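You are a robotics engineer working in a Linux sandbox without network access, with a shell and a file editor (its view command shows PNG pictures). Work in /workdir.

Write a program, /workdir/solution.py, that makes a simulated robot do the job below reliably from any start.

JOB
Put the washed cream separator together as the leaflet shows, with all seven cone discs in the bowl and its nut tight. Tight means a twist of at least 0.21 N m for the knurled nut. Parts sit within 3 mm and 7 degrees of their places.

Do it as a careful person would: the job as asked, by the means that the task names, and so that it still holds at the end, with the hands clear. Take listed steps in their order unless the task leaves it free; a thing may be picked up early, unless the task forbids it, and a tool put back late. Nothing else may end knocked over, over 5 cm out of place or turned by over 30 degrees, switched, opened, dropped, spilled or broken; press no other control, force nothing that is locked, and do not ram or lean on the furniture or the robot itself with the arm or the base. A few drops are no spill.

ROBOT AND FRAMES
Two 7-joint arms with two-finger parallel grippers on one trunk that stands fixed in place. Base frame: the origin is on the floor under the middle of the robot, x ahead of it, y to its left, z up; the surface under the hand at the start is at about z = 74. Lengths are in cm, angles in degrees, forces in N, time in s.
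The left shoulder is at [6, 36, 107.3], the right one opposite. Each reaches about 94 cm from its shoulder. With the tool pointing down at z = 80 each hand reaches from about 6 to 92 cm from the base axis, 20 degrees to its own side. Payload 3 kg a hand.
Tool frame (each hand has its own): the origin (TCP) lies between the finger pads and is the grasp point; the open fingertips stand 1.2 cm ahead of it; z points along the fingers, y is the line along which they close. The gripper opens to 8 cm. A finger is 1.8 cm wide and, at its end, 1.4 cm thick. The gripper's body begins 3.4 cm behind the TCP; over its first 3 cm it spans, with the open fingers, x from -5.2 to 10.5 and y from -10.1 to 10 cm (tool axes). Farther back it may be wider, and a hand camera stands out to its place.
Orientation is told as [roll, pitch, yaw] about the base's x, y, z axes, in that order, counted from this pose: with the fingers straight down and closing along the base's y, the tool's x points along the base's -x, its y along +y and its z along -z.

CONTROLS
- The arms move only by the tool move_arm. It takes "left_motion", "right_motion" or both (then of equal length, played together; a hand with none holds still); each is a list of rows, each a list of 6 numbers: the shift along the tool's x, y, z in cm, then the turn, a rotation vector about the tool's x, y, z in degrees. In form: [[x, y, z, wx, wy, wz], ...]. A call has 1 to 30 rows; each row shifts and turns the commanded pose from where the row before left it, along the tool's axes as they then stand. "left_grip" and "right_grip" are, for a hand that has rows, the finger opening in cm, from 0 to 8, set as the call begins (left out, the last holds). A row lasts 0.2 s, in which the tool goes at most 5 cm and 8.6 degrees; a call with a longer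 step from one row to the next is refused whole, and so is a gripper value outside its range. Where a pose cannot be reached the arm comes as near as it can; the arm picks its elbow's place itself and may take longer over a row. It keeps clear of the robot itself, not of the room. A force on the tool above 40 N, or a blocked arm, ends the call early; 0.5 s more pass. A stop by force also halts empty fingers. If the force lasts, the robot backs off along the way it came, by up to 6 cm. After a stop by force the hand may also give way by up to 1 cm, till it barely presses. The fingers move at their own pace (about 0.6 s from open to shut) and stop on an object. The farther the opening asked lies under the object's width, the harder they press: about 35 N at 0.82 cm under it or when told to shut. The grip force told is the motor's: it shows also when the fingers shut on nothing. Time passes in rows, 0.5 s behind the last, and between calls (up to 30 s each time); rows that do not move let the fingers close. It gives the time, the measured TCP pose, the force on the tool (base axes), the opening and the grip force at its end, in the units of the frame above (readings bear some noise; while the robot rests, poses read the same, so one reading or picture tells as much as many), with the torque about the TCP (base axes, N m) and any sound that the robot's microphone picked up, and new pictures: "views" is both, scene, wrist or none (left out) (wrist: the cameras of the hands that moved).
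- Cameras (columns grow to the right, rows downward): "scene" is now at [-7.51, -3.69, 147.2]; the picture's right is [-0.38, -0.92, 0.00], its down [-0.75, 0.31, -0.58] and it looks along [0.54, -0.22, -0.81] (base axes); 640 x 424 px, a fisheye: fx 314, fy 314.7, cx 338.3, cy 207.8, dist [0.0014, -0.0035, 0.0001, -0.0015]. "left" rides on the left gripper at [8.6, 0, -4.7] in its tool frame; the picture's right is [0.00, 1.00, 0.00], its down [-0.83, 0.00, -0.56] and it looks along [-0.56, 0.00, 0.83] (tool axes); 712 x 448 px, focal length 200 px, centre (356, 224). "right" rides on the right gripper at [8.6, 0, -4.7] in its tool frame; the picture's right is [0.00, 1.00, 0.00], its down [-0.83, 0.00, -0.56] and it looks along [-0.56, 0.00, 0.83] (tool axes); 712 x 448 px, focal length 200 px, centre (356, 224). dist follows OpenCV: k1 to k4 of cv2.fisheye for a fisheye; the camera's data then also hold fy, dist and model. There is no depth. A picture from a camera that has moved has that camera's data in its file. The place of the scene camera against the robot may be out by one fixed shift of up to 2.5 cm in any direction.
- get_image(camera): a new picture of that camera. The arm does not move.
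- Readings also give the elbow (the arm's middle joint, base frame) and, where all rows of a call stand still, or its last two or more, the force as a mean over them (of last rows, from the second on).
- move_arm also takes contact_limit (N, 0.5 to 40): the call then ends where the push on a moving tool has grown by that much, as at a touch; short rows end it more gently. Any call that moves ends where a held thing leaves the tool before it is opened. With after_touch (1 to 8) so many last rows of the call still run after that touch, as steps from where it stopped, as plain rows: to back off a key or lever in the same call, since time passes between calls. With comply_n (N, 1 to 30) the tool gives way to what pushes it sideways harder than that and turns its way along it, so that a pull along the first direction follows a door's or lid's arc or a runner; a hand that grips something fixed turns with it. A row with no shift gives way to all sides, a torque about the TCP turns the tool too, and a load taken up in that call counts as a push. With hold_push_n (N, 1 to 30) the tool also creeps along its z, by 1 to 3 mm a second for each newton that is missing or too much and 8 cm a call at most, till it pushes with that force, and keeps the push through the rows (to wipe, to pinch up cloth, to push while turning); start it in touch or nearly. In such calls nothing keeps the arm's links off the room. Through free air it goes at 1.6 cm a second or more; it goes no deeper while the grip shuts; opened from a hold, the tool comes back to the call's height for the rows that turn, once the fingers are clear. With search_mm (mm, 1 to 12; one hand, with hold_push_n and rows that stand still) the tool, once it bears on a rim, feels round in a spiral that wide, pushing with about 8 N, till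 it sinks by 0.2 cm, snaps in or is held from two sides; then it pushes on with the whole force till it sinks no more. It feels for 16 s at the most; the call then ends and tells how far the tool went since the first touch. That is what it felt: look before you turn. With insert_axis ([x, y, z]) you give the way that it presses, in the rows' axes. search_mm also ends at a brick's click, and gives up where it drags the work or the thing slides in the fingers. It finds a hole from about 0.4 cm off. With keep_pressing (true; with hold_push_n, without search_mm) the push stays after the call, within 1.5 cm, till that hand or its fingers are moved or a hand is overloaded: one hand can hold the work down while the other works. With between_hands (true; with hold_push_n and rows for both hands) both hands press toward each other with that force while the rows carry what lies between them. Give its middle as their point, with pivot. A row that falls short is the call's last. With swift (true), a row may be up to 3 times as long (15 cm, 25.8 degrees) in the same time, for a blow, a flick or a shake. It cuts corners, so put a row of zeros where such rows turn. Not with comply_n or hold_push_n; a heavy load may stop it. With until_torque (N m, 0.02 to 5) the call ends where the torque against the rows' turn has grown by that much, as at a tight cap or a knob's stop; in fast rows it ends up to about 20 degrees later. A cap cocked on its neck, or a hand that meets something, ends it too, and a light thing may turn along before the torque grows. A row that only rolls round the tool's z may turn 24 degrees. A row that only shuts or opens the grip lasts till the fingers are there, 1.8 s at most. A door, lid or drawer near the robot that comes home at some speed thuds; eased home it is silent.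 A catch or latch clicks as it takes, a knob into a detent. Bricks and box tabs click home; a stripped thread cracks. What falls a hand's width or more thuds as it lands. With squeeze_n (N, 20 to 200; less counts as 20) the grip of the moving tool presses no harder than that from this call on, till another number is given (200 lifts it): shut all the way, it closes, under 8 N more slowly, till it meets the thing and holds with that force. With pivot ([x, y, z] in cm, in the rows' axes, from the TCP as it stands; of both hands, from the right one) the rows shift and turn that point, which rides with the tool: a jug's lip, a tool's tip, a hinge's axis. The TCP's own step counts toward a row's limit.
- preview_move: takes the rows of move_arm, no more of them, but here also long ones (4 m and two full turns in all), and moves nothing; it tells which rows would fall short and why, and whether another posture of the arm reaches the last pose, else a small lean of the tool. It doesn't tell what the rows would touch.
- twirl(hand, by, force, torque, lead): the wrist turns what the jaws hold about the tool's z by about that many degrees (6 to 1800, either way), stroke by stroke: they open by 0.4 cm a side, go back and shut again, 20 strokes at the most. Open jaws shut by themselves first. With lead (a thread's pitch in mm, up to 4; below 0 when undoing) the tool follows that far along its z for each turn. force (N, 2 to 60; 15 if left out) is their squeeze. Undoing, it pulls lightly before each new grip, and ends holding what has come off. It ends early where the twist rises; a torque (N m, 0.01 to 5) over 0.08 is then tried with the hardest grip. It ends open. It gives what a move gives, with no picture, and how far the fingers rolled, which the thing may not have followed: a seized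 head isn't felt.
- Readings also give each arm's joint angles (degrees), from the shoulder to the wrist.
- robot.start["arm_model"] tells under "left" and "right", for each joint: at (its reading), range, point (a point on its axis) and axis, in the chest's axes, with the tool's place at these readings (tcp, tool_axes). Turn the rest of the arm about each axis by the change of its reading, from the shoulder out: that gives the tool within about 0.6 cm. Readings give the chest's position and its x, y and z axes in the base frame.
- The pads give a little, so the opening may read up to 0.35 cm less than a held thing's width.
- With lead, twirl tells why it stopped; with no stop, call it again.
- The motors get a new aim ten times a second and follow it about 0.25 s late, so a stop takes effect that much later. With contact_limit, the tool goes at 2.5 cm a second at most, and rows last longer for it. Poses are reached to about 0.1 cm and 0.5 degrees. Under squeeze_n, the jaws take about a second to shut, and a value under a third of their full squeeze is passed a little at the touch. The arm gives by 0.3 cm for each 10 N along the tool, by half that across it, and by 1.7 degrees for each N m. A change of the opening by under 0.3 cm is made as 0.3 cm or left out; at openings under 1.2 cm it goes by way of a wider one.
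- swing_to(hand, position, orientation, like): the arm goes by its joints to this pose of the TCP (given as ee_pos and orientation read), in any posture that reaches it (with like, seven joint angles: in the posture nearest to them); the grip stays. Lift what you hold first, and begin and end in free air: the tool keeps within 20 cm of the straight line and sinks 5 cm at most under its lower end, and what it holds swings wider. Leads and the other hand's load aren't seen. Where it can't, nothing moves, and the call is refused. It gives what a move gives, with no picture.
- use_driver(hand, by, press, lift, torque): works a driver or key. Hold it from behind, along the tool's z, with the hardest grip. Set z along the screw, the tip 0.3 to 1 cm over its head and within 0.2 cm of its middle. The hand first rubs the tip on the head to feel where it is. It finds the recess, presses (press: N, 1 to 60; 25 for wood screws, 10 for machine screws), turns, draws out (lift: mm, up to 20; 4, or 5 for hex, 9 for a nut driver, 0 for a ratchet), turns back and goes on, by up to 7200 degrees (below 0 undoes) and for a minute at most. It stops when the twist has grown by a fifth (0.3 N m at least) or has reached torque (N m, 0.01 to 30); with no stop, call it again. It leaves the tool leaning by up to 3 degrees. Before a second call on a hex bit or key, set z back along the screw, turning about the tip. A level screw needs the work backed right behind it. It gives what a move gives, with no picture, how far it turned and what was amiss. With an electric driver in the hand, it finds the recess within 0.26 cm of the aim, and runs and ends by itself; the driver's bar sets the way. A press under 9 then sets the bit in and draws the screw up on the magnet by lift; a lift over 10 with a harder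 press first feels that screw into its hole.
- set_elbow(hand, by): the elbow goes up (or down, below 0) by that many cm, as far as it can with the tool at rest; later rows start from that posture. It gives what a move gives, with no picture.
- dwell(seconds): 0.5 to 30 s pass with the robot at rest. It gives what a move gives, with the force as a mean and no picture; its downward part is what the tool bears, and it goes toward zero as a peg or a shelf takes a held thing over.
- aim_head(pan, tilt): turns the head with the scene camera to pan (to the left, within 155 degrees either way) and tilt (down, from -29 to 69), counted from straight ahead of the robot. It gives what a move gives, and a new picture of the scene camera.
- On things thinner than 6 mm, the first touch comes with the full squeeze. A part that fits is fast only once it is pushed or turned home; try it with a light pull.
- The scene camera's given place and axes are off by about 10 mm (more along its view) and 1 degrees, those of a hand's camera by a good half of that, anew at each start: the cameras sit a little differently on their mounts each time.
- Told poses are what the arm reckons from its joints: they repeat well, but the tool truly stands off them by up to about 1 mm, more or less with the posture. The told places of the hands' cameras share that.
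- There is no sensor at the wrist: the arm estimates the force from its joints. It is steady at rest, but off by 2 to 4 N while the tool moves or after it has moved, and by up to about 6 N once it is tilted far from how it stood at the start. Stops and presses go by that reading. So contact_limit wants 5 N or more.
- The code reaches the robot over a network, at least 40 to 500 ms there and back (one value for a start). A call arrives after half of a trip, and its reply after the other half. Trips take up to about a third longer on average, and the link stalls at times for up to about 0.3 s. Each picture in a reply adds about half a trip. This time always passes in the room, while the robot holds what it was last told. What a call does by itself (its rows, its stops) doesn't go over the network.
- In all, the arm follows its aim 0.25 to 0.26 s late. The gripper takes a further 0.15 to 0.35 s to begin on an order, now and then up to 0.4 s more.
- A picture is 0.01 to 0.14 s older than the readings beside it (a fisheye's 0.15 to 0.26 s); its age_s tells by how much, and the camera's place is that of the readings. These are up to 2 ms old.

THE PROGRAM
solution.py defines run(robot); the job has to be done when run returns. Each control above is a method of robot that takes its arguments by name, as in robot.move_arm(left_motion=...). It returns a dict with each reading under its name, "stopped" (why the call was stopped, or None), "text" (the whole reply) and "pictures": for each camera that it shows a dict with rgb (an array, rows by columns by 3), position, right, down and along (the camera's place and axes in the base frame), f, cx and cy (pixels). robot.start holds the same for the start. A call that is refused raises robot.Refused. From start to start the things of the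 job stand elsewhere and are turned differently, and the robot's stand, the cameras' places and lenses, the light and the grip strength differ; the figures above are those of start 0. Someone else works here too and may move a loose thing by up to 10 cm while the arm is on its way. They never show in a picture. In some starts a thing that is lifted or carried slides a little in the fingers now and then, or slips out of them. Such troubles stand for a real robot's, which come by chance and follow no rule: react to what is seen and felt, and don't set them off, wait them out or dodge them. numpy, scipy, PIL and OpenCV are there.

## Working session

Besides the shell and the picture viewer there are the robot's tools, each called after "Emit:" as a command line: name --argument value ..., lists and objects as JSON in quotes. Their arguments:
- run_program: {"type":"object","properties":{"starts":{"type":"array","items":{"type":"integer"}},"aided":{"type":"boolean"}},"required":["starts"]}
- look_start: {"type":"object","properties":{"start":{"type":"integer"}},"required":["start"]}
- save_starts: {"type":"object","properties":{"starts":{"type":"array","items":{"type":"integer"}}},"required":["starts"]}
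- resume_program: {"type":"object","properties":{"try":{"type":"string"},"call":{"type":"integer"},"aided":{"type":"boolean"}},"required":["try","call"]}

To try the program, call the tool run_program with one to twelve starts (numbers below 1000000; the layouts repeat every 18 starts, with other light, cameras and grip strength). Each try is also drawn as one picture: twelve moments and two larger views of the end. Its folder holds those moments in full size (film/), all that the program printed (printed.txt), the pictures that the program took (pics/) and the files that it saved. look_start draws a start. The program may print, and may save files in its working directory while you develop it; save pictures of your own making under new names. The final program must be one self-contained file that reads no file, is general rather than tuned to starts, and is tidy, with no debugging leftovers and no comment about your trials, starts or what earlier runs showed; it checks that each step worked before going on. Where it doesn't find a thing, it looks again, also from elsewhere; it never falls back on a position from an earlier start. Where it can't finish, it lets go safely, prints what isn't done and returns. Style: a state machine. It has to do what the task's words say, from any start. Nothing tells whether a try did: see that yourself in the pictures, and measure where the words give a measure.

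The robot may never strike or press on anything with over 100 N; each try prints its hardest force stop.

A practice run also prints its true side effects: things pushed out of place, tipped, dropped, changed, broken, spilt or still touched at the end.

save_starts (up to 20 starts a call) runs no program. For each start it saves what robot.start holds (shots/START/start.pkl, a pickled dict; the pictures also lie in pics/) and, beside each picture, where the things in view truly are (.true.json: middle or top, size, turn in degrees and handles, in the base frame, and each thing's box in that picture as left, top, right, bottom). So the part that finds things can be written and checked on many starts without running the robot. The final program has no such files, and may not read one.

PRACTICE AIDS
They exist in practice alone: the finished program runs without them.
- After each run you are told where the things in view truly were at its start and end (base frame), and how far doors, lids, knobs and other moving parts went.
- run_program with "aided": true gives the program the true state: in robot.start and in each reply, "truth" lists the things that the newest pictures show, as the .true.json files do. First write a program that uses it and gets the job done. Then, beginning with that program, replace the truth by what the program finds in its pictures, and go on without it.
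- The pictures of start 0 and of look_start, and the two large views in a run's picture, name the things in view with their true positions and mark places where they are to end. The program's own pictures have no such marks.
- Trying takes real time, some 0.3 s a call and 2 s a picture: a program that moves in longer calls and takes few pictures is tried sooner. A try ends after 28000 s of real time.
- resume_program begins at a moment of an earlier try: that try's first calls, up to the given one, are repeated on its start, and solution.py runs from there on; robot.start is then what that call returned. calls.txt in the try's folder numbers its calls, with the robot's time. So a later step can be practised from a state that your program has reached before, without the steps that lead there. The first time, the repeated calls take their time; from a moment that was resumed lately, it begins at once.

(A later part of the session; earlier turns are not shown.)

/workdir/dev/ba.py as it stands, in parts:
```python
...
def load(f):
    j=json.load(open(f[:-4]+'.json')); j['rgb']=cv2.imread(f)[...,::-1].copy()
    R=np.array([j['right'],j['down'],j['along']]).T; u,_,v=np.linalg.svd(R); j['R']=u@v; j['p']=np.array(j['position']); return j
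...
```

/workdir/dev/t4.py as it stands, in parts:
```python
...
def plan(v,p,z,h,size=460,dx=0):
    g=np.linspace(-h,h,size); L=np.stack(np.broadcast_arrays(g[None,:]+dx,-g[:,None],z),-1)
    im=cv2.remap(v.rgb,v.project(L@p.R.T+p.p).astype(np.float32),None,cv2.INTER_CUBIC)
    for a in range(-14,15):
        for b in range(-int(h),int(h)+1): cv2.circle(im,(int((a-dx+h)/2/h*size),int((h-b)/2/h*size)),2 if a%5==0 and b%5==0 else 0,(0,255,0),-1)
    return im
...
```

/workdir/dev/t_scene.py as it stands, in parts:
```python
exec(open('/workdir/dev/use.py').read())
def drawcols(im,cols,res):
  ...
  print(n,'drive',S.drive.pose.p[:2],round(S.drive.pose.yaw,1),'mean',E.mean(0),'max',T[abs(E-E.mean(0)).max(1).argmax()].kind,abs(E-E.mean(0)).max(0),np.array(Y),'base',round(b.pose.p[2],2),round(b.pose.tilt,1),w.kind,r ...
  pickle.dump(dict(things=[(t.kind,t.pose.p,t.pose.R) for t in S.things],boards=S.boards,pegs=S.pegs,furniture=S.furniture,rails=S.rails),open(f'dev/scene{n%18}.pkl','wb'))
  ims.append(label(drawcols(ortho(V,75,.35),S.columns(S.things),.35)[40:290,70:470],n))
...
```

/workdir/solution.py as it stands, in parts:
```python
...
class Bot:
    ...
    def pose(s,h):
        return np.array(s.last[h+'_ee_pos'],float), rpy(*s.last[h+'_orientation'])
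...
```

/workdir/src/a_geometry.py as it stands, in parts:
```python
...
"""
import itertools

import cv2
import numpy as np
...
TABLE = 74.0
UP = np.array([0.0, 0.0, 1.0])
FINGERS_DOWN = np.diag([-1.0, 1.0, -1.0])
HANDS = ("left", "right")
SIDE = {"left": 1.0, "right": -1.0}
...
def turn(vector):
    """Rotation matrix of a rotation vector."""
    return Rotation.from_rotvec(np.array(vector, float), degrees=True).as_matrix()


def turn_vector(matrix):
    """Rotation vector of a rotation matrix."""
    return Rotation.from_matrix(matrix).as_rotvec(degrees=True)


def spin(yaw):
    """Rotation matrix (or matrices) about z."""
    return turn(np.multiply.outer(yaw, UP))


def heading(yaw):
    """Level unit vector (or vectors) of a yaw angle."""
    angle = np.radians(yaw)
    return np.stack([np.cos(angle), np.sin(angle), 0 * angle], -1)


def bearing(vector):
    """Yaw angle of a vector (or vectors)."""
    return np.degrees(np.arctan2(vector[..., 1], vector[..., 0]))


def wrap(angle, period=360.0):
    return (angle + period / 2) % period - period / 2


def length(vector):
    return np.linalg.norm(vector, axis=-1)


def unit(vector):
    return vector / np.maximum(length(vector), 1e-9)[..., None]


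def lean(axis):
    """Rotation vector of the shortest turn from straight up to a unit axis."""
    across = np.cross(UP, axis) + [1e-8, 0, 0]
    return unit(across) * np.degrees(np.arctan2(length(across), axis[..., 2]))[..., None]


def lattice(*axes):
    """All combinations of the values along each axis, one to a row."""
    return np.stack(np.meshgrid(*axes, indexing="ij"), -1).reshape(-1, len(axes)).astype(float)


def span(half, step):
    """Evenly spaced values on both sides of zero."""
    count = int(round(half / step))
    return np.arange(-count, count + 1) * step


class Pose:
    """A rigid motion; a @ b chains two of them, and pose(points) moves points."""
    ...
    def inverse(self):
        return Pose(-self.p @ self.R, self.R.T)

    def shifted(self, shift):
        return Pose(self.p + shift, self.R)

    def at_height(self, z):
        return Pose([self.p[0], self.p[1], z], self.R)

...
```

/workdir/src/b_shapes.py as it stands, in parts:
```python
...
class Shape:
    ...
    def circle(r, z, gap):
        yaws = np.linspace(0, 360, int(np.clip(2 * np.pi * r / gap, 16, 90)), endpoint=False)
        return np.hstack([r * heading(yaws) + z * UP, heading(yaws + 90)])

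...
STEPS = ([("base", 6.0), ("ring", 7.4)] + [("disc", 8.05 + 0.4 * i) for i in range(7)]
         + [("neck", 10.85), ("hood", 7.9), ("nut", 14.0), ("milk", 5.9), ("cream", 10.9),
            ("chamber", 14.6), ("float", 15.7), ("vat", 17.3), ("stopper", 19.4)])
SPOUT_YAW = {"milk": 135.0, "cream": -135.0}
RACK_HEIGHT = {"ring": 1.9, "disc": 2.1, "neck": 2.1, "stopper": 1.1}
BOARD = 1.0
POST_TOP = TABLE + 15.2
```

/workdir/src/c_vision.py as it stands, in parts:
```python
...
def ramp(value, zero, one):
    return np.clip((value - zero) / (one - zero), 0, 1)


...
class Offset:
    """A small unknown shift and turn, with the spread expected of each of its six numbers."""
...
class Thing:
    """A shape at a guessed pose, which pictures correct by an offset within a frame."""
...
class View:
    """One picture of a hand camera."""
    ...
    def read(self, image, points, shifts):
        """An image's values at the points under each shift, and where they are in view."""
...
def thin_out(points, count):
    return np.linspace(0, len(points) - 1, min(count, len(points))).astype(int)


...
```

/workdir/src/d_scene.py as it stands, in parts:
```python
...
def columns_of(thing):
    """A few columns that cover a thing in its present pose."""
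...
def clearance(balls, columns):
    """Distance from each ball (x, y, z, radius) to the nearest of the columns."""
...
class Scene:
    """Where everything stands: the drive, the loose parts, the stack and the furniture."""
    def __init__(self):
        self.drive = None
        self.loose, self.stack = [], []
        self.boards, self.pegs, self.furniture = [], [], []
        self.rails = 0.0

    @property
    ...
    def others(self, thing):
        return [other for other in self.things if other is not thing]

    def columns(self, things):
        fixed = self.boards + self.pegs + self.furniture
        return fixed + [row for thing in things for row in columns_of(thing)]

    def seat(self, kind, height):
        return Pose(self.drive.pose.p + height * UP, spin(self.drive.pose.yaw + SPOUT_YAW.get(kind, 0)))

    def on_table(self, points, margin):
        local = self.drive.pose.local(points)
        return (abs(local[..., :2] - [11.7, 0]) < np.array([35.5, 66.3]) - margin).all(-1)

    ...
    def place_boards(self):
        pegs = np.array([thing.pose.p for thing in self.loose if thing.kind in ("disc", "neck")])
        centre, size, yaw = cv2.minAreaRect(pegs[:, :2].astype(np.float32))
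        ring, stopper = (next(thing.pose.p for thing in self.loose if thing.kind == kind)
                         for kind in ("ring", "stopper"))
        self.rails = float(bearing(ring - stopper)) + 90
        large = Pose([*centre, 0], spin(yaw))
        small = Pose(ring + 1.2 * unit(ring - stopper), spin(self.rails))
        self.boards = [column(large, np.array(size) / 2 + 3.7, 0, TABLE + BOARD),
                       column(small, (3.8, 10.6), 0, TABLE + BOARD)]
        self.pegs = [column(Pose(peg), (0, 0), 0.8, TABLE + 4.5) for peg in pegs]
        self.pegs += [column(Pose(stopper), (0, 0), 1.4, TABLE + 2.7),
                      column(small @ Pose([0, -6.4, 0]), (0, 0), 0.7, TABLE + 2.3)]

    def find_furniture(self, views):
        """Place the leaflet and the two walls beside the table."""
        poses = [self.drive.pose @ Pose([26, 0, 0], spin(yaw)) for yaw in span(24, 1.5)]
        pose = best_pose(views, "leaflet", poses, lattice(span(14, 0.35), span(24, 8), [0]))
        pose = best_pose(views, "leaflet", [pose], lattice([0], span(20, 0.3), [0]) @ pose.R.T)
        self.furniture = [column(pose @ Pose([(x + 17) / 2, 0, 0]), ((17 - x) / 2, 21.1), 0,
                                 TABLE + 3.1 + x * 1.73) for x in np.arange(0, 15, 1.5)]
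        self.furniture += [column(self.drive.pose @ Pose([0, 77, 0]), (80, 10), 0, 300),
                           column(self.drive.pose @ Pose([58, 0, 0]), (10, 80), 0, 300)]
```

```bash
cd /workdir
python3 - <<'E'
s=open('/workdir/src/d_scene.py').read()
s=s.replace("        self.rails = 0.0\n","").replace("        self.rails = float(bearing(ring - stopper)) + 90\n","").replace("spin(self.rails))","spin(bearing(ring - stopper) + 90))")
open('/workdir/src/d_scene.py','w').write(s)
s=open('/workdir/dev/t_scene.py').read().replace(",rails=S.rails","")
open('/workdir/dev/t_scene.py','w').write(s)
s=open('/workdir/src/a_geometry.py').read().replace("import itertools\n","import itertools\nfrom collections import namedtuple\n")
open('/workdir/src/a_geometry.py','w').write(s)
E
cat > src/e_plan.py <<'E'
# ---------------------------------------------------------------------------- planning

UPPER_ARM, FOREARM, HAND_LENGTH, WRIST_OFFSET = 32.66, 39.28, 20.7, 8.8
ROLL_MIDDLE = {"left": -45.0, "right": 45.0}
ROLL_RANGE = 164.0
PALM_DEPTH = 3.4
PITCHES = (0, -8, 8, -16, 16, -24, 24, -33, 33, -45, 45, -58, 58)

# Balls (x, y, z, radius) that cover the hand, in the tool's frame.
FINGER_BALLS = np.vstack([lattice([-0.6, 0.6], [0.3, 1.05], [0.9], [0.33]),
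                          lattice([-0.45, 0.45], [0.45, 1.2], [0.2, -0.5], [0.5]),
                          [[0, 1.6, -1.6, 0.95], [0, 2.2, -2.6, 1.0]]])
BODY_BALLS = np.vstack([lattice([-0.9, 0.9], span(8.8, 1.76), [-4.7], [1.4]),
                        lattice([0], span(7, 3.5), [-7.5], [3.3]),
                        [[-3.8, 0, -5, 1.7], [5, 0, -7.5, 2], [8.8, 0, -6, 2.8],
                         [0, 0, -13, 5], [0, 0, -20, 5.5]]])

# How a part is held: the point between the pads (radius, height), how far ahead of the TCP
# it lies, the lowest height of the fingertips, and the openings before, during and after.
Grip = namedtuple("Grip", "style radius height depth floor before width after")
GRIPS = {
    "base": [Grip("across", 0, 7.4, 0, 0, 5, 1.56, 3.5)],
    "ring": [Grip("inside", 0, 0.25, 0.95, -1, 1.3, 2.07, 1.75)],
    "disc": [Grip("across", 0, 0.2, 0.5, -1, 6.5, 5.34, 6.6)],
    "neck": [Grip("across", 0, 0.2, 0.5, -1, 6.5, 5.34, 6.6)],
    "hood": [Grip("across", 0, 5.55, 0.6, 4.95, 6, 3.37, 5.5)],
    "nut": [Grip("across", 0, 0.7, 0.7, 0.2, 4.2, 2.62, 4.2)],
    "milk": [Grip("channel", 7.4, 3.1, 0, 0, 3.6, 1.8, 3.2)],
    "cream": [Grip("wall", 4.83, 3.9, 0.4, 3.1, 1.4, 0.32, 1.3),
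              Grip("channel", 7.0, 2.6, 0, 0, 3.6, 1.8, 3.2)],
    "chamber": [Grip("wall", 4.84, 2.8, 0.1, 1.6, 1.9, 0.32, 1.3)],
    "float": [Grip("across", 0, 1.0, 0.75, 0.5, 6.4, 4.87, 5.4)],
    "vat": [Grip("wall", 6.75, 5.4, 0, 4.1, 2.4, 0.32, 1.8)],
    "stopper": [Grip("across", 0, 6.8, 0.2, 0, 4, 1.65, 3.2)],
}
Plan = namedtuple("Plan", "cost hand grip hold pick place")


def shoulder(hand):
    return np.array([6, 36 * SIDE[hand], 107.3])


def attitude(yaw, tilt=(0, 0, 0)):
    """The tool's axes for a yaw and a lean (a level rotation vector)."""
    return turn(tilt) @ spin(yaw) @ FINGERS_DOWN


def posture(hand, p, R):
    """Stretch, wrist bend, wrist roll and covering balls of an arm with its elbow up."""
    back = -R[:, :, 2]
    flange = p + HAND_LENGTH * back
    wrist = flange + WRIST_OFFSET * unit(shoulder(hand) - flange)
    for _ in range(4):
        home = shoulder(hand) - wrist
        stretch = length(home)
        cosine = (FOREARM ** 2 + stretch ** 2 - UPPER_ARM ** 2) / (2 * FOREARM * stretch)
        rise = np.arcsin(home[:, 2] / stretch) + np.arccos(np.clip(cosine, -1, 1)) + 0.211
        forearm = heading(bearing(home)) * np.cos(rise)[:, None] + np.sin(rise)[:, None] * UP
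        hinge = unit(np.cross(back, forearm))
        inward = np.cross(hinge, back)
        wrist = flange + WRIST_OFFSET * inward
    bend = np.degrees(np.arccos((back * forearm).sum(1))) * np.sign((inward * home)[:, :2].sum(1))
    roll = np.degrees(np.arctan2((R[:, :, 0] * hinge).sum(1), (R[:, :, 0] * inward).sum(1)))
    roll = ROLL_MIDDLE[hand] + wrap(roll - ROLL_MIDDLE[hand])
    centres = np.stack([wrist, wrist + 7 * hinge, wrist - 7 * hinge, wrist + 9 * forearm,
                        wrist + 18 * forearm], 1)
    return stretch, bend, roll, np.insert(centres, 3, 5.8, axis=2)


def carried(balls, p, R):
    """Balls of the tool's frame in the base frame, for each of the tool's poses."""
    centres = balls[:, :3] @ np.swapaxes(R, 1, 2) + p[:, None]
    return np.insert(centres, 3, balls[:, 3], axis=2)


def finger_balls(opening):
    one = FINGER_BALLS + [0, opening / 2, 0, 0]
    return np.vstack([one, one * [1, -1, 1, 1]])


def pose_costs(hand, p, R, opening, columns, body_columns=(), rise=8.0):
    """How awkward each of the tool's poses is; infinite where it can't be taken."""
    costs = np.zeros(len(p))
    for lift in (rise, 0):
        stretch, bend, roll, arm = posture(hand, p + lift * UP, R)
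        spare = ROLL_RANGE - abs(roll - ROLL_MIDDLE[hand])
        costs += (4 * ramp(stretch, 64, 71) ** 2 + 4 * ramp(bend, 35, 12) ** 2
                  + 4 * ramp(spare, 55, 12) ** 2 + (roll / 200) ** 2)
        costs[(stretch > 70.9) | (bend < 12) | (spare < 12) | (R[:, 2, 2] > -0.45)] = np.inf
    ok = np.isfinite(costs)
    body = np.hstack([carried(BODY_BALLS, p[ok], R[ok]), arm[ok]])
    room = np.minimum(clearance(body, [*columns, *body_columns]),
                      body[..., 2] - body[..., 3] - TABLE).min(1)
    gap = clearance(carried(finger_balls(opening), p[ok], R[ok]), columns).min(1)
    costs[ok] += np.where((room < 0.3) | (gap < 0.05), np.inf,
                          8 * ramp(room, 2, 0.3) ** 2 + 8 * ramp(gap, 0.7, 0) ** 2)
    return costs


def hold_of(grip, pitch, flip):
    """The tool's pose in the frame of the part that it holds."""
    R = attitude(flip + (90 if grip.style == "wall" else 180)) @ turn([0, pitch, 0])
    p = np.array([grip.radius, 0, grip.height]) - grip.depth * R[:, 2]
    return Pose(p + max(0, grip.floor - lowest_tip(Pose(p, R), 0)) * UP, R)


def lowest_tip(tool, opening):
    return tool(lattice([-0.9, 0.9], np.array([-1, 1]) * (opening / 2 + 1.35), [1.2]))[:, 2].min()


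def round_about(pose, hold, yaws):
    """The tool's poses for a hold at several yaws round a part."""
    turned = pose.R @ spin(yaws)
    return pose.p + turned @ hold.p, turned @ hold.R


def release_pose(kind, goal, hold):
    """Where a part is let go: at its goal, or above it where the palm would meet the post."""
    if kind in ("ring", "disc", "neck") and goal.p[2] > TABLE + 6:
        return goal.shifted(max(0, POST_TOP + 0.3 - PALM_DEPTH - (goal @ hold).p[2]) * UP)
    return goal


def transfers(scene, thing, goal, hands=HANDS):
    """Ways to take a thing and set it down at a goal, the best first."""
    around = scene.columns([other for other in scene.loose if other is not thing])
    stack = [row for other in [scene.drive] + scene.stack for row in columns_of(other)]

    def costs_at(hand, pose, hold, yaws, opening):
        on_stack = length((pose.p - scene.drive.pose.p)[:2]) < 3
        return pose_costs(hand, *round_about(pose, hold, yaws), opening,
                          around if on_stack else around + stack, rise=10)

    plans = []
    for hand, grip, pitch in itertools.product(hands, GRIPS[thing.kind], PITCHES):
        yaws = np.zeros(1) if grip.style == "channel" else np.arange(0, 360, 7.5)
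        if thing.kind in SPOUT_YAW and grip.style == "wall":
            yaws = yaws[abs(wrap(yaws)) > 35]
        price = (pitch / 11) ** 2 + abs(pitch) / 8 + 3 * (grip.style == "channel")
        if len(plans) > 3 and price > sorted(plan.cost for plan in plans)[3]:
            continue
        for flip in (0, 180) if grip.style == "wall" else (0,):
            hold = hold_of(grip, pitch, flip)
            end = release_pose(thing.kind, goal, hold)
            costs = (price + costs_at(hand, thing.pose, hold, yaws, grip.before)[:, None]
                     + costs_at(hand, end, hold, yaws, grip.after))
            if thing.kind in SPOUT_YAW:
                costs[~np.eye(len(yaws), dtype=bool)] = np.inf
            i, j = np.unravel_index(costs.argmin(), costs.shape)
            if np.isfinite(costs[i, j]):
                first, last = Pose(R=spin(yaws[i])) @ hold, Pose(R=spin(yaws[j])) @ hold
                plans.append(Plan(costs[i, j], hand, grip, first, thing.pose @ first, end @ last))
    return sorted(plans, key=lambda plan: plan.cost)


E
sed -i 's/def pose_costs(hand, p, R, opening, columns, body_columns=(), rise=8.0)/def pose_costs(hand, p, R, opening, columns, rise=0.0)/; s/clearance(body, \[\*columns, \*body_columns\])/clearance(body, columns)/' src/e_plan.py
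cat >> dev/use.py <<'E'
def loadscene(n):
    d=pickle.load(open(f'/workdir/dev/scene{n%18}.pkl','rb')); S=Scene(); T=[Thing(k,Pose(p,R)) for k,p,R in d['things']]
    S.drive,S.loose=T[0],T[1:]; S.boards,S.pegs,S.furniture=d['boards'],d['pegs'],d['furniture']; return S
def toolstr(t):
    u=Pose(R=t.R@FINGERS_DOWN); return f'{u.yaw:.0f}/{u.tilt:.0f}'
E
cat > dev/t_plan.py <<'E'
exec(open('/workdir/dev/use.py').read())
for n in range(18):
    S=loadscene(n); o=''; t0=time.time()
    for k,h in STEPS:
        t=min((t for t in S.loose if t.kind==k),key=lambda t:length(t.pose.p-S.drive.pose.p)); g=S.seat(k,h); P=transfers(S,t,g)
        o+=k[:2]+':'+(f"{P[0].hand[0].upper()}{Pose(R=P[0].place.R@FINGERS_DOWN).tilt:.0f}({P[0].cost:.0f}) " if P else 'NONE ')
        S.loose.remove(t); S.stack.append(Thing(k,g))
    print(n,o.replace('di:',''),round(time.time()-t0))
E
OMP_NUM_THREADS=1 python3 dev/t_plan.py
```

```text
0 ba:R8(4) ri:L0(1) L0(1) R0(1) R0(1) L0(1) R0(1) L0(1) L0(3) ne:R0(1) ho:L0(1) nu:L0(1) mi:R0(4) cr:R0(1) ch:R0(0) fl:L0(1) va:R0(0) st:L8(2)  3
1 ba:L0(0) ri:L0(0) R0(1) R0(1) R0(1) L8(3) R0(1) L8(4) R8(4) ne:R0(1) ho:L0(0) nu:L16(5) mi:R8(5) cr:L0(0) ch:R0(1) fl:R16(7) va:R0(0) st:L0(0)  3
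2 ba:L0(0) ri:L0(1) L0(1) L0(1) R0(2) L0(1) L0(3) L0(1) L0(3) ne:R0(1) ho:L0(1) nu:R45(33) mi:R16(15) cr:R0(0) ch:R0(0) fl:R0(0) va:R0(0) st:L0(1)  3
3 ba:R0(0) ri:L0(1) R0(1) R0(1) R0(1) L8(4) R0(2) L8(4) L8(6) ne:R0(1) ho:L0(1) nu:R45(26) mi:R8(6) cr:L0(0) ch:R8(4) fl:L8(2) va:R0(0) st:L0(0)  3
4 ba:L24(15) ri:L8(3) R0(1) R0(3) R0(1) L8(4) R0(2) L8(4) L8(4) ne:R0(1) ho:L8(2) nu:R8(2) mi:R0(4) cr:R0(1) ch:R0(0) fl:R16(12) va:R0(0) st:L8(4)  3
5 ba:L16(8) ri:L0(1) L0(1) L0(1) R0(1) L0(2) L8(3) L0(2) L8(3) ne:R0(1) ho:L8(2) nu:L0(0) mi:R8(6) cr:R0(1) ch:R0(1) fl:L0(1) va:R0(0) st:L0(1)  3
6 ba:L33(20) ri:L0(2) L0(1) L0(1) L0(2) L0(1) L0(2) L0(1) L0(2) ne:L0(1) ho:L24(14) nu:L0(1) mi:R0(5) cr:L0(1) ch:R0(0) fl:R8(3) va:R0(0) st:L8(2)  3
7 ba:R8(3) ri:L0(1) R0(1) L0(2) R0(1) L0(2) L0(3) L0(2) L0(3) ne:R0(1) ho:L0(0) nu:R0(0) mi:R0(4) cr:L0(0) ch:R0(1) fl:L0(1) va:R0(0) st:L8(2)  3
8 ba:L24(12) ri:L8(2) R0(2) L0(3) R0(3) L0(3) L8(4) L0(3) L8(4) ne:R0(1) ho:NONE nu:R0(1) mi:R33(19) cr:L0(0) ch:R0(1) fl:L16(11) va:R24(13) st:L8(3)  3
9 ba:R8(2) ri:R16(11) R0(1) R0(1) R0(1) R0(1) R0(1) R8(5) R0(1) ne:R0(1) ho:L16(5) nu:R8(2) mi:R16(8) cr:R0(2) ch:R0(0) fl:NONE va:R0(0) st:L16(7)  4
10 ba:R0(0) ri:L0(1) R0(1) R0(1) R0(1) R0(1) R0(1) R0(4) R0(1) ne:R0(2) ho:L8(2) nu:R0(1) mi:R8(6) cr:L0(0) ch:R16(5) fl:L8(6) va:R0(1) st:L0(0)  3
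11 ba:L0(0) ri:L0(1) L0(2) L0(2) L8(4) L0(2) L8(4) L0(2) L8(3) ne:R0(1) ho:L8(2) nu:R0(0) mi:NONE cr:R0(0) ch:R8(2) fl:R0(2) va:R0(0) st:L0(0)  3
12 ba:R8(2) ri:L8(4) R0(1) R0(1) R0(1) R0(1) R0(1) R0(1) R0(1) ne:R0(2) ho:L8(2) nu:R0(1) mi:R8(6) cr:R8(2) ch:R0(1) fl:L8(2) va:R0(0) st:L8(4)  3
13 ba:R0(0) ri:L0(0) L0(1) R0(2) R0(2) R0(1) R0(1) R0(1) R0(1) ne:L0(2) ho:L0(0) nu:L0(1) mi:R58(45) cr:R8(3) ch:R8(2) fl:L16(8) va:R0(0) st:R0(0)  3
14 ba:L0(0) ri:L0(1) L0(1) R0(1) R0(1) R0(1) R0(1) R0(1) R0(1) ne:L0(2) ho:L0(0) nu:L8(2) mi:R16(16) cr:L0(1) ch:R8(4) fl:L8(3) va:R0(0) st:L0(0)  3
15 ba:L0(0) ri:R0(1) R0(2) R0(2) R0(1) R0(1) R0(1) R0(1) R0(1) ne:L8(3) ho:L0(0) nu:R0(0) mi:R8(6) cr:L0(1) ch:R8(2) fl:L0(2) va:R0(0) st:R0(0)  3
16 ba:L0(0) ri:L0(1) R0(1) R0(1) R0(1) R0(1) R0(1) R0(2) R0(1) ne:R0(2) ho:L0(0) nu:L0(0) mi:R8(6) cr:L0(0) ch:R8(4) fl:R8(4) va:R0(0) st:L0(0)  3
17 ba:L0(0) ri:L0(0) R0(1) R0(1) R0(1) L8(3) R0(2) L8(3) L8(4) ne:R0(1) ho:L8(3) nu:R0(1) mi:R8(5) cr:L0(1) ch:R8(3) fl:R16(7) va:R0(0) st:L0(0)  3
```

```bash
cd /workdir && python3 - <<'E'
s=open('src/e_plan.py').read()
s=s.replace('''"milk": [Grip("channel", 7.4, 3.1, 0, 0, 3.6, 1.8, 3.2)],''','''"milk": [Grip("wall", 4.85, 5.2, 0.3, 4.2, 1.9, 0.32, 1.5),
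             Grip("channel", 7.4, 3.1, 0, 0, 3.6, 1.8, 3.2)],''')
a=s.index('def transfers')
s=s[:a]+'''def transfers(scene, thing, goal, pitches=PITCHES):
    """Ways to take a thing and set it down at a goal, the best first."""
    around = scene.columns([other for other in scene.loose if other is not thing])
    everything = scene.columns(scene.others(thing))

    def costs_at(hand, pose, hold, yaws, opening):
        return pose_costs(hand, *round_about(pose, hold, yaws), opening,
                          around if scene.on_stack(pose) else everything, rise=10)

    grips = GRIPS[thing.kind]
    if thing.kind == "milk" and (scene.on_stack(goal) or scene.on_stack(thing.pose)):
        grips = grips[1:]  # Between this spout's wall and the bowl there is no room for a finger.
    plans = []
    for pitch, hand, grip in itertools.product(pitches, HANDS, grips):
        yaws = np.zeros(1) if grip.style == "channel" else np.arange(0, 360, 7.5)
        if thing.kind in SPOUT_YAW and grip.style == "wall":
            yaws = yaws[abs(wrap(yaws)) > 35]
        price = (pitch / 11) ** 2 + abs(pitch) / 8 + 3 * (grip.style == "channel")
        if len(plans) > 3 and price > sorted(plan.cost for plan in plans)[3]:
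            continue
        for flip in (0, 180) if grip.style == "wall" else (0,):
            hold = hold_of(grip, pitch, flip)
            end = release_pose(thing.kind, goal, hold)
            placing = costs_at(hand, end, hold, yaws, grip.after)
            if thing.kind == "base" and scene.on_stack(goal):
                placing = (placing + np.roll(placing, 6) + np.roll(placing, -6)) / 3
            costs = price + costs_at(hand, thing.pose, hold, yaws, grip.before)[:, None] + placing
            if thing.kind in SPOUT_YAW:
                costs[~np.eye(len(yaws), dtype=bool)] = np.inf
            i, j = np.unravel_index(costs.argmin(), costs.shape)
            if np.isfinite(costs[i, j]):
                first, last = Pose(R=spin(yaws[i])) @ hold, Pose(R=spin(yaws[j])) @ hold
                plans.append(Plan(costs[i, j], hand, grip, first, thing.pose @ first, end @ last,
                                  goal))
    return sorted(plans, key=lambda plan: plan.cost)


def least_cost(plans):
    return plans[0].cost if plans else np.inf


def detours(scene, thing, step):
    """Ways to move a thing to a free spot from which it is easy to take at its step."""
    spots = scene.drive.pose(lattice(np.arange(-18, 19, 2), span(50, 2), [0]))
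    spots = spots[scene.on_table(spots, thing.shape.radius + 4)]
    columns = scene.columns(scene.others(thing))
    room = clearance(np.insert(spots, 3, thing.shape.radius, axis=1), columns)
    reach = np.min([length(spots - shoulder(hand)) for hand in HANDS], 0)
    merit = np.minimum(room, 7) - 0.12 * length(spots - thing.pose.p) - 6 * ramp(reach, 70, 85)
    merit[room < 1.5] = -np.inf
    plans = []
    while len(plans) < 12 and np.isfinite(merit.max()):
        spot = spots[merit.argmax()]
        merit[length(spots - spot) < 7] = -np.inf
        for yaw in range(0, 360, 45) if thing.kind in SPOUT_YAW else (0,):
            moved = Thing(thing.kind, Pose(spot, spin(yaw)))
            if clearance(balls_of(moved) * [1, 1, 0, 1] + [0, 0, TABLE, 0], columns).min() > 1:
                later = least_cost(transfers(scene.at_step(step, thing), moved, scene.seat(step)))
                plans += [plan._replace(cost=plan.cost + later)
                          for plan in transfers(scene, thing, moved.pose)[:3] if later < AWKWARD]
    return sorted(plans, key=lambda plan: plan.cost)


def balls_of(thing):
    """Small balls round the foot and the top of a thing."""
    shape = thing.shape
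    points = [shape.circle(r, z, 1.5)[:, :3] for r in (shape.radius / 2, shape.radius)
              for z in (0, shape.height)]
    if thing.kind in SPOUT_YAW:
        points.append(lattice([6, 7.5, 9, 10.4], [-0.9, 0.9], [1.3]))
    return np.insert(thing.pose(np.vstack(points)), 3, 0.1, axis=1)


def viewpoints(scene, hand, target, distance, yaws, pitches=(0,)):
    """Poses of the tool from which its camera looks at a target, the easiest first."""
    outward = unit(np.cross(target - shoulder(hand), UP))
    options = lattice(yaws, pitches, [0, 10, 20, 30])
    R = attitude(options[:, 0], options[:, 2:] * outward) @ turn(options[:, 1:2] * [0, 1, 0])
    p = target - R @ LENS([0, 0, distance])
    costs = (pose_costs(hand, p - 2 * UP, R, 8, scene.columns(scene.things), rise=4)
             + (options[:, 2] / 10) ** 2 + abs(options[:, 0] - np.mean(yaws)) / 60)
    return [Pose(p[i], R[i]) for i in np.argsort(costs)[:4] if np.isfinite(costs[i])]


'''
s=s.replace('"cost hand grip hold pick place"','"cost hand grip hold pick place goal"').replace("PALM_DEPTH = 3.4\n","PALM_DEPTH = 3.4\nAWKWARD = 17.0\n")
open('src/e_plan.py','w').write(s)
s=open('src/d_scene.py').read()
a=s.index('    def seat('); b=s.index('    def on_table')
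s=s[:a]+'''    def seat(self, step):
        """Where the part of a step belongs."""
        kind, height = STEPS[step]
        drive = self.drive.pose
        return Pose(drive.p + height * UP, spin(drive.yaw + SPOUT_YAW.get(kind, 0)))

    def at_step(self, step, without):
        """The scene as it will be when a later step begins."""
        future = copy.copy(self)
        future.stack = [Thing(STEPS[i][0], self.seat(i)) for i in range(step)]
        left = [kind for kind, _ in STEPS[step:]]
        future.loose = [t for t in self.loose if t.kind in left and t is not without]
        return future

    def on_stack(self, pose):
        return length((pose.p - self.drive.pose.p)[:2]) < 5

'''+s[b:]
open('src/d_scene.py','w').write(s)
s=open('src/a_geometry.py').read().replace("import itertools\n","import copy\nimport itertools\n")
open('src/a_geometry.py','w').write(s)
E
cat > src/f_arms.py <<'E'
# ---------------------------------------------------------------------------- the arms

STILL = [0.0] * 6


def between(start, end, yaw_change=None, step=4.0):
    """Poses that lead from one pose to another: straight, turning about the vertical."""
    (yaw0, tilt0), (yaw1, tilt1) = ((Pose(R=pose.R @ FINGERS_DOWN).yaw, lean(-pose.R[:, 2]))
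                                    for pose in (start, end))
    yaw = (yaw_change or 0) + wrap(yaw1 - yaw0 - (yaw_change or 0))
    count = int(max(length(end.p - start.p) / step, (abs(yaw) + length(tilt1 - tilt0)) / 8)) + 1
    return [Pose(start.p + share * (end.p - start.p),
                 attitude(yaw0 + share * yaw, tilt0 + share * (tilt1 - tilt0)))
            for share in np.arange(1, count + 1) / count]


def rows_of(poses):
    steps = [a.inverse() @ b for a, b in zip(poses, poses[1:])]
    return [[*map(float, step.p), *map(float, turn_vector(step.R))] for step in steps]


class Arms:
    """The robot's controls, in terms of poses in the base frame."""

    def __init__(self, robot, scene):
        self.robot, self.scene, self.reading = robot, scene, robot.start
        self.mounts = {hand: Offset([0.8] * 3 + [0.5] * 3) for hand in HANDS}

    def tool(self, hand):
        angles = Rotation.from_euler("xyz", self.reading[hand + "_orientation"], degrees=True)
        return Pose(self.reading[hand + "_ee_pos"], angles.as_matrix() @ FINGERS_DOWN)

    def opening(self, hand):
        return self.reading[hand + "_gripper_width"]

    def view(self, hand, reply=None):
        reply = reply or self.robot.get_image(camera=hand)
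        return View(reply["pictures"][hand], self.mounts[hand], self.opening(hand))

    def send(self, hand, rows, grip=None, **options):
        """Play rows on one hand; tells why they were stopped, if they were."""
        if grip is not None:
            options[hand + "_grip"] = float(grip)
        for first in range(0, len(rows), 30):
            options[hand + "_motion"] = rows[first:first + 30]
            self.reading = self.robot.move_arm(**options)
            if self.reading["stopped"]:
                break
        return self.reading["stopped"]

    def follow(self, hand, path, **options):
        return self.send(hand, rows_of([self.tool(hand)] + path), **options)

    def go(self, hand, pose, step=4.0, **options):
        return self.follow(hand, between(self.tool(hand), pose, step=step), **options)

    def rise(self, hand, height, **options):
        return self.go(hand, self.tool(hand).shifted(height * UP), step=2.0, **options)

    def feel(self, hand, pose, force=7.0, step=0.5):
        """Go to a pose until something is touched; tells how far from it the tool ended."""
        self.go(hand, pose, step, contact_limit=force)
        return length(self.tool(hand).p - pose.p)

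    def fingers(self, hand, opening, **options):
        self.send(hand, [STILL], opening, **options)
        return self.opening(hand)

    def route(self, hand, start, end, load=None):
        """A path that rises only as far as the hand and its load need to clear everything."""
        ends = np.array([start.p, end.p])
        roll = posture(hand, ends, np.array([start.R, end.R]))[2]
        if length(start.p - self.tool(hand).p) < 0.01:
            roll[0] = self.reading[hand + "_joint angles"][6]
        yaw_change = np.diff(roll + bearing(ends - shoulder(hand)))[0]
        balls = [BODY_BALLS, finger_balls(self.opening(hand))]
        if load:
            balls.append(balls_of(Thing(load.kind, start.inverse() @ load.pose)))
        else:
            balls += [finger_balls(2), finger_balls(8)]
        columns = self.scene.columns(self.scene.others(load))[:]
        columns = [row for row in columns if row[-1] < WALL_TOP]
        for height in np.arange(min(start.p[2], end.p[2]), 118, 1.0):
            above = [pose.at_height(max(height, pose.p[2])) for pose in (start, end)]
            dense = above[:1] + between(*above, yaw_change, step=1.5)
            p, R = np.array([pose.p for pose in dense]), np.array([pose.R for pose in dense])
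            swept = np.hstack([carried(np.vstack(balls), p, R), posture(hand, p, R)[3]])
            if min(clearance(swept, columns).min(), swept[..., 2].min() - TABLE) > 1.3:
                break
        step = 3.0 if load else 4.5
        return (between(start, above[0], step=2.5) + between(*above, yaw_change, step)
                + above[1:] + between(above[1], end, step=2.5))

    def reaches(self, hand, path):
        """Whether the robot itself expects to follow a path."""
        poses = [path[i] for i in thin_out(path, 30)]
        try:
            reply = self.robot.preview_move(**{hand + "_motion": rows_of([self.tool(hand)] + poses)})
        except self.robot.Refused:
            return False
        return "every row is in reach" in reply["text"]

    def travel(self, hand, pose, load=None, grip=None):
        """Go to a pose by a clear route; tells whether the tool got there."""
        stopped = self.follow(hand, self.route(hand, self.tool(hand), pose, load), grip=grip)
        miss = self.tool(hand).inverse() @ pose
        return not stopped and length(miss.p) < 1.5 and length(turn_vector(miss.R)) < 4

    def park(self, hand):
        rest = Pose([36, 38 * SIDE[hand] - 4, 108], attitude(0))
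        if length(self.tool(hand).p - rest.p) > 3:
            self.travel(hand, rest)

    def look_at(self, hand, target, distance, yaws, pitches=(0,)):
        """A view of a target from the first viewpoint within reach, as a list of one or none."""
        for pose in viewpoints(self.scene, hand, target, distance, yaws, pitches):
            if self.reaches(hand, self.route(hand, self.tool(hand), pose)):
                self.travel(hand, pose, grip=8)
                return [self.view(hand)]
        return []

    def look_with_both(self, x, ys, pitch, height):
        """Views from both cameras, side by side high over the table."""
        R, rows = attitude(0, [0, pitch, 0]), {}
        for hand, y in zip(HANDS, ys):
            tool = self.tool(hand)
            rows[hand] = rows_of([tool] + between(tool, Pose([x, y, height] - R @ LENS.p, R)))
        count = max(map(len, rows.values())) + 1
        self.reading = self.robot.move_arm(views="wrist", **{
            hand + "_motion": (rows[hand] + [STILL] * count)[:count] for hand in HANDS})
        return [self.view(hand, self.reading) for hand in HANDS]


E
sed -i 's/(80, 10), 0, 300)/(80, 10), 0, WALL_TOP)/; s/(10, 80), 0, 300)/(10, 80), 0, WALL_TOP)/' src/d_scene.py; sed -i 's/^BOARD = 1.0/BOARD = 1.0\nWALL_TOP = 300.0/' src/b_shapes.py; sed -i 's/self.scene.others(load))\[:\]/self.scene.others(load))/' src/f_arms.py
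```

```text
(no output)
```

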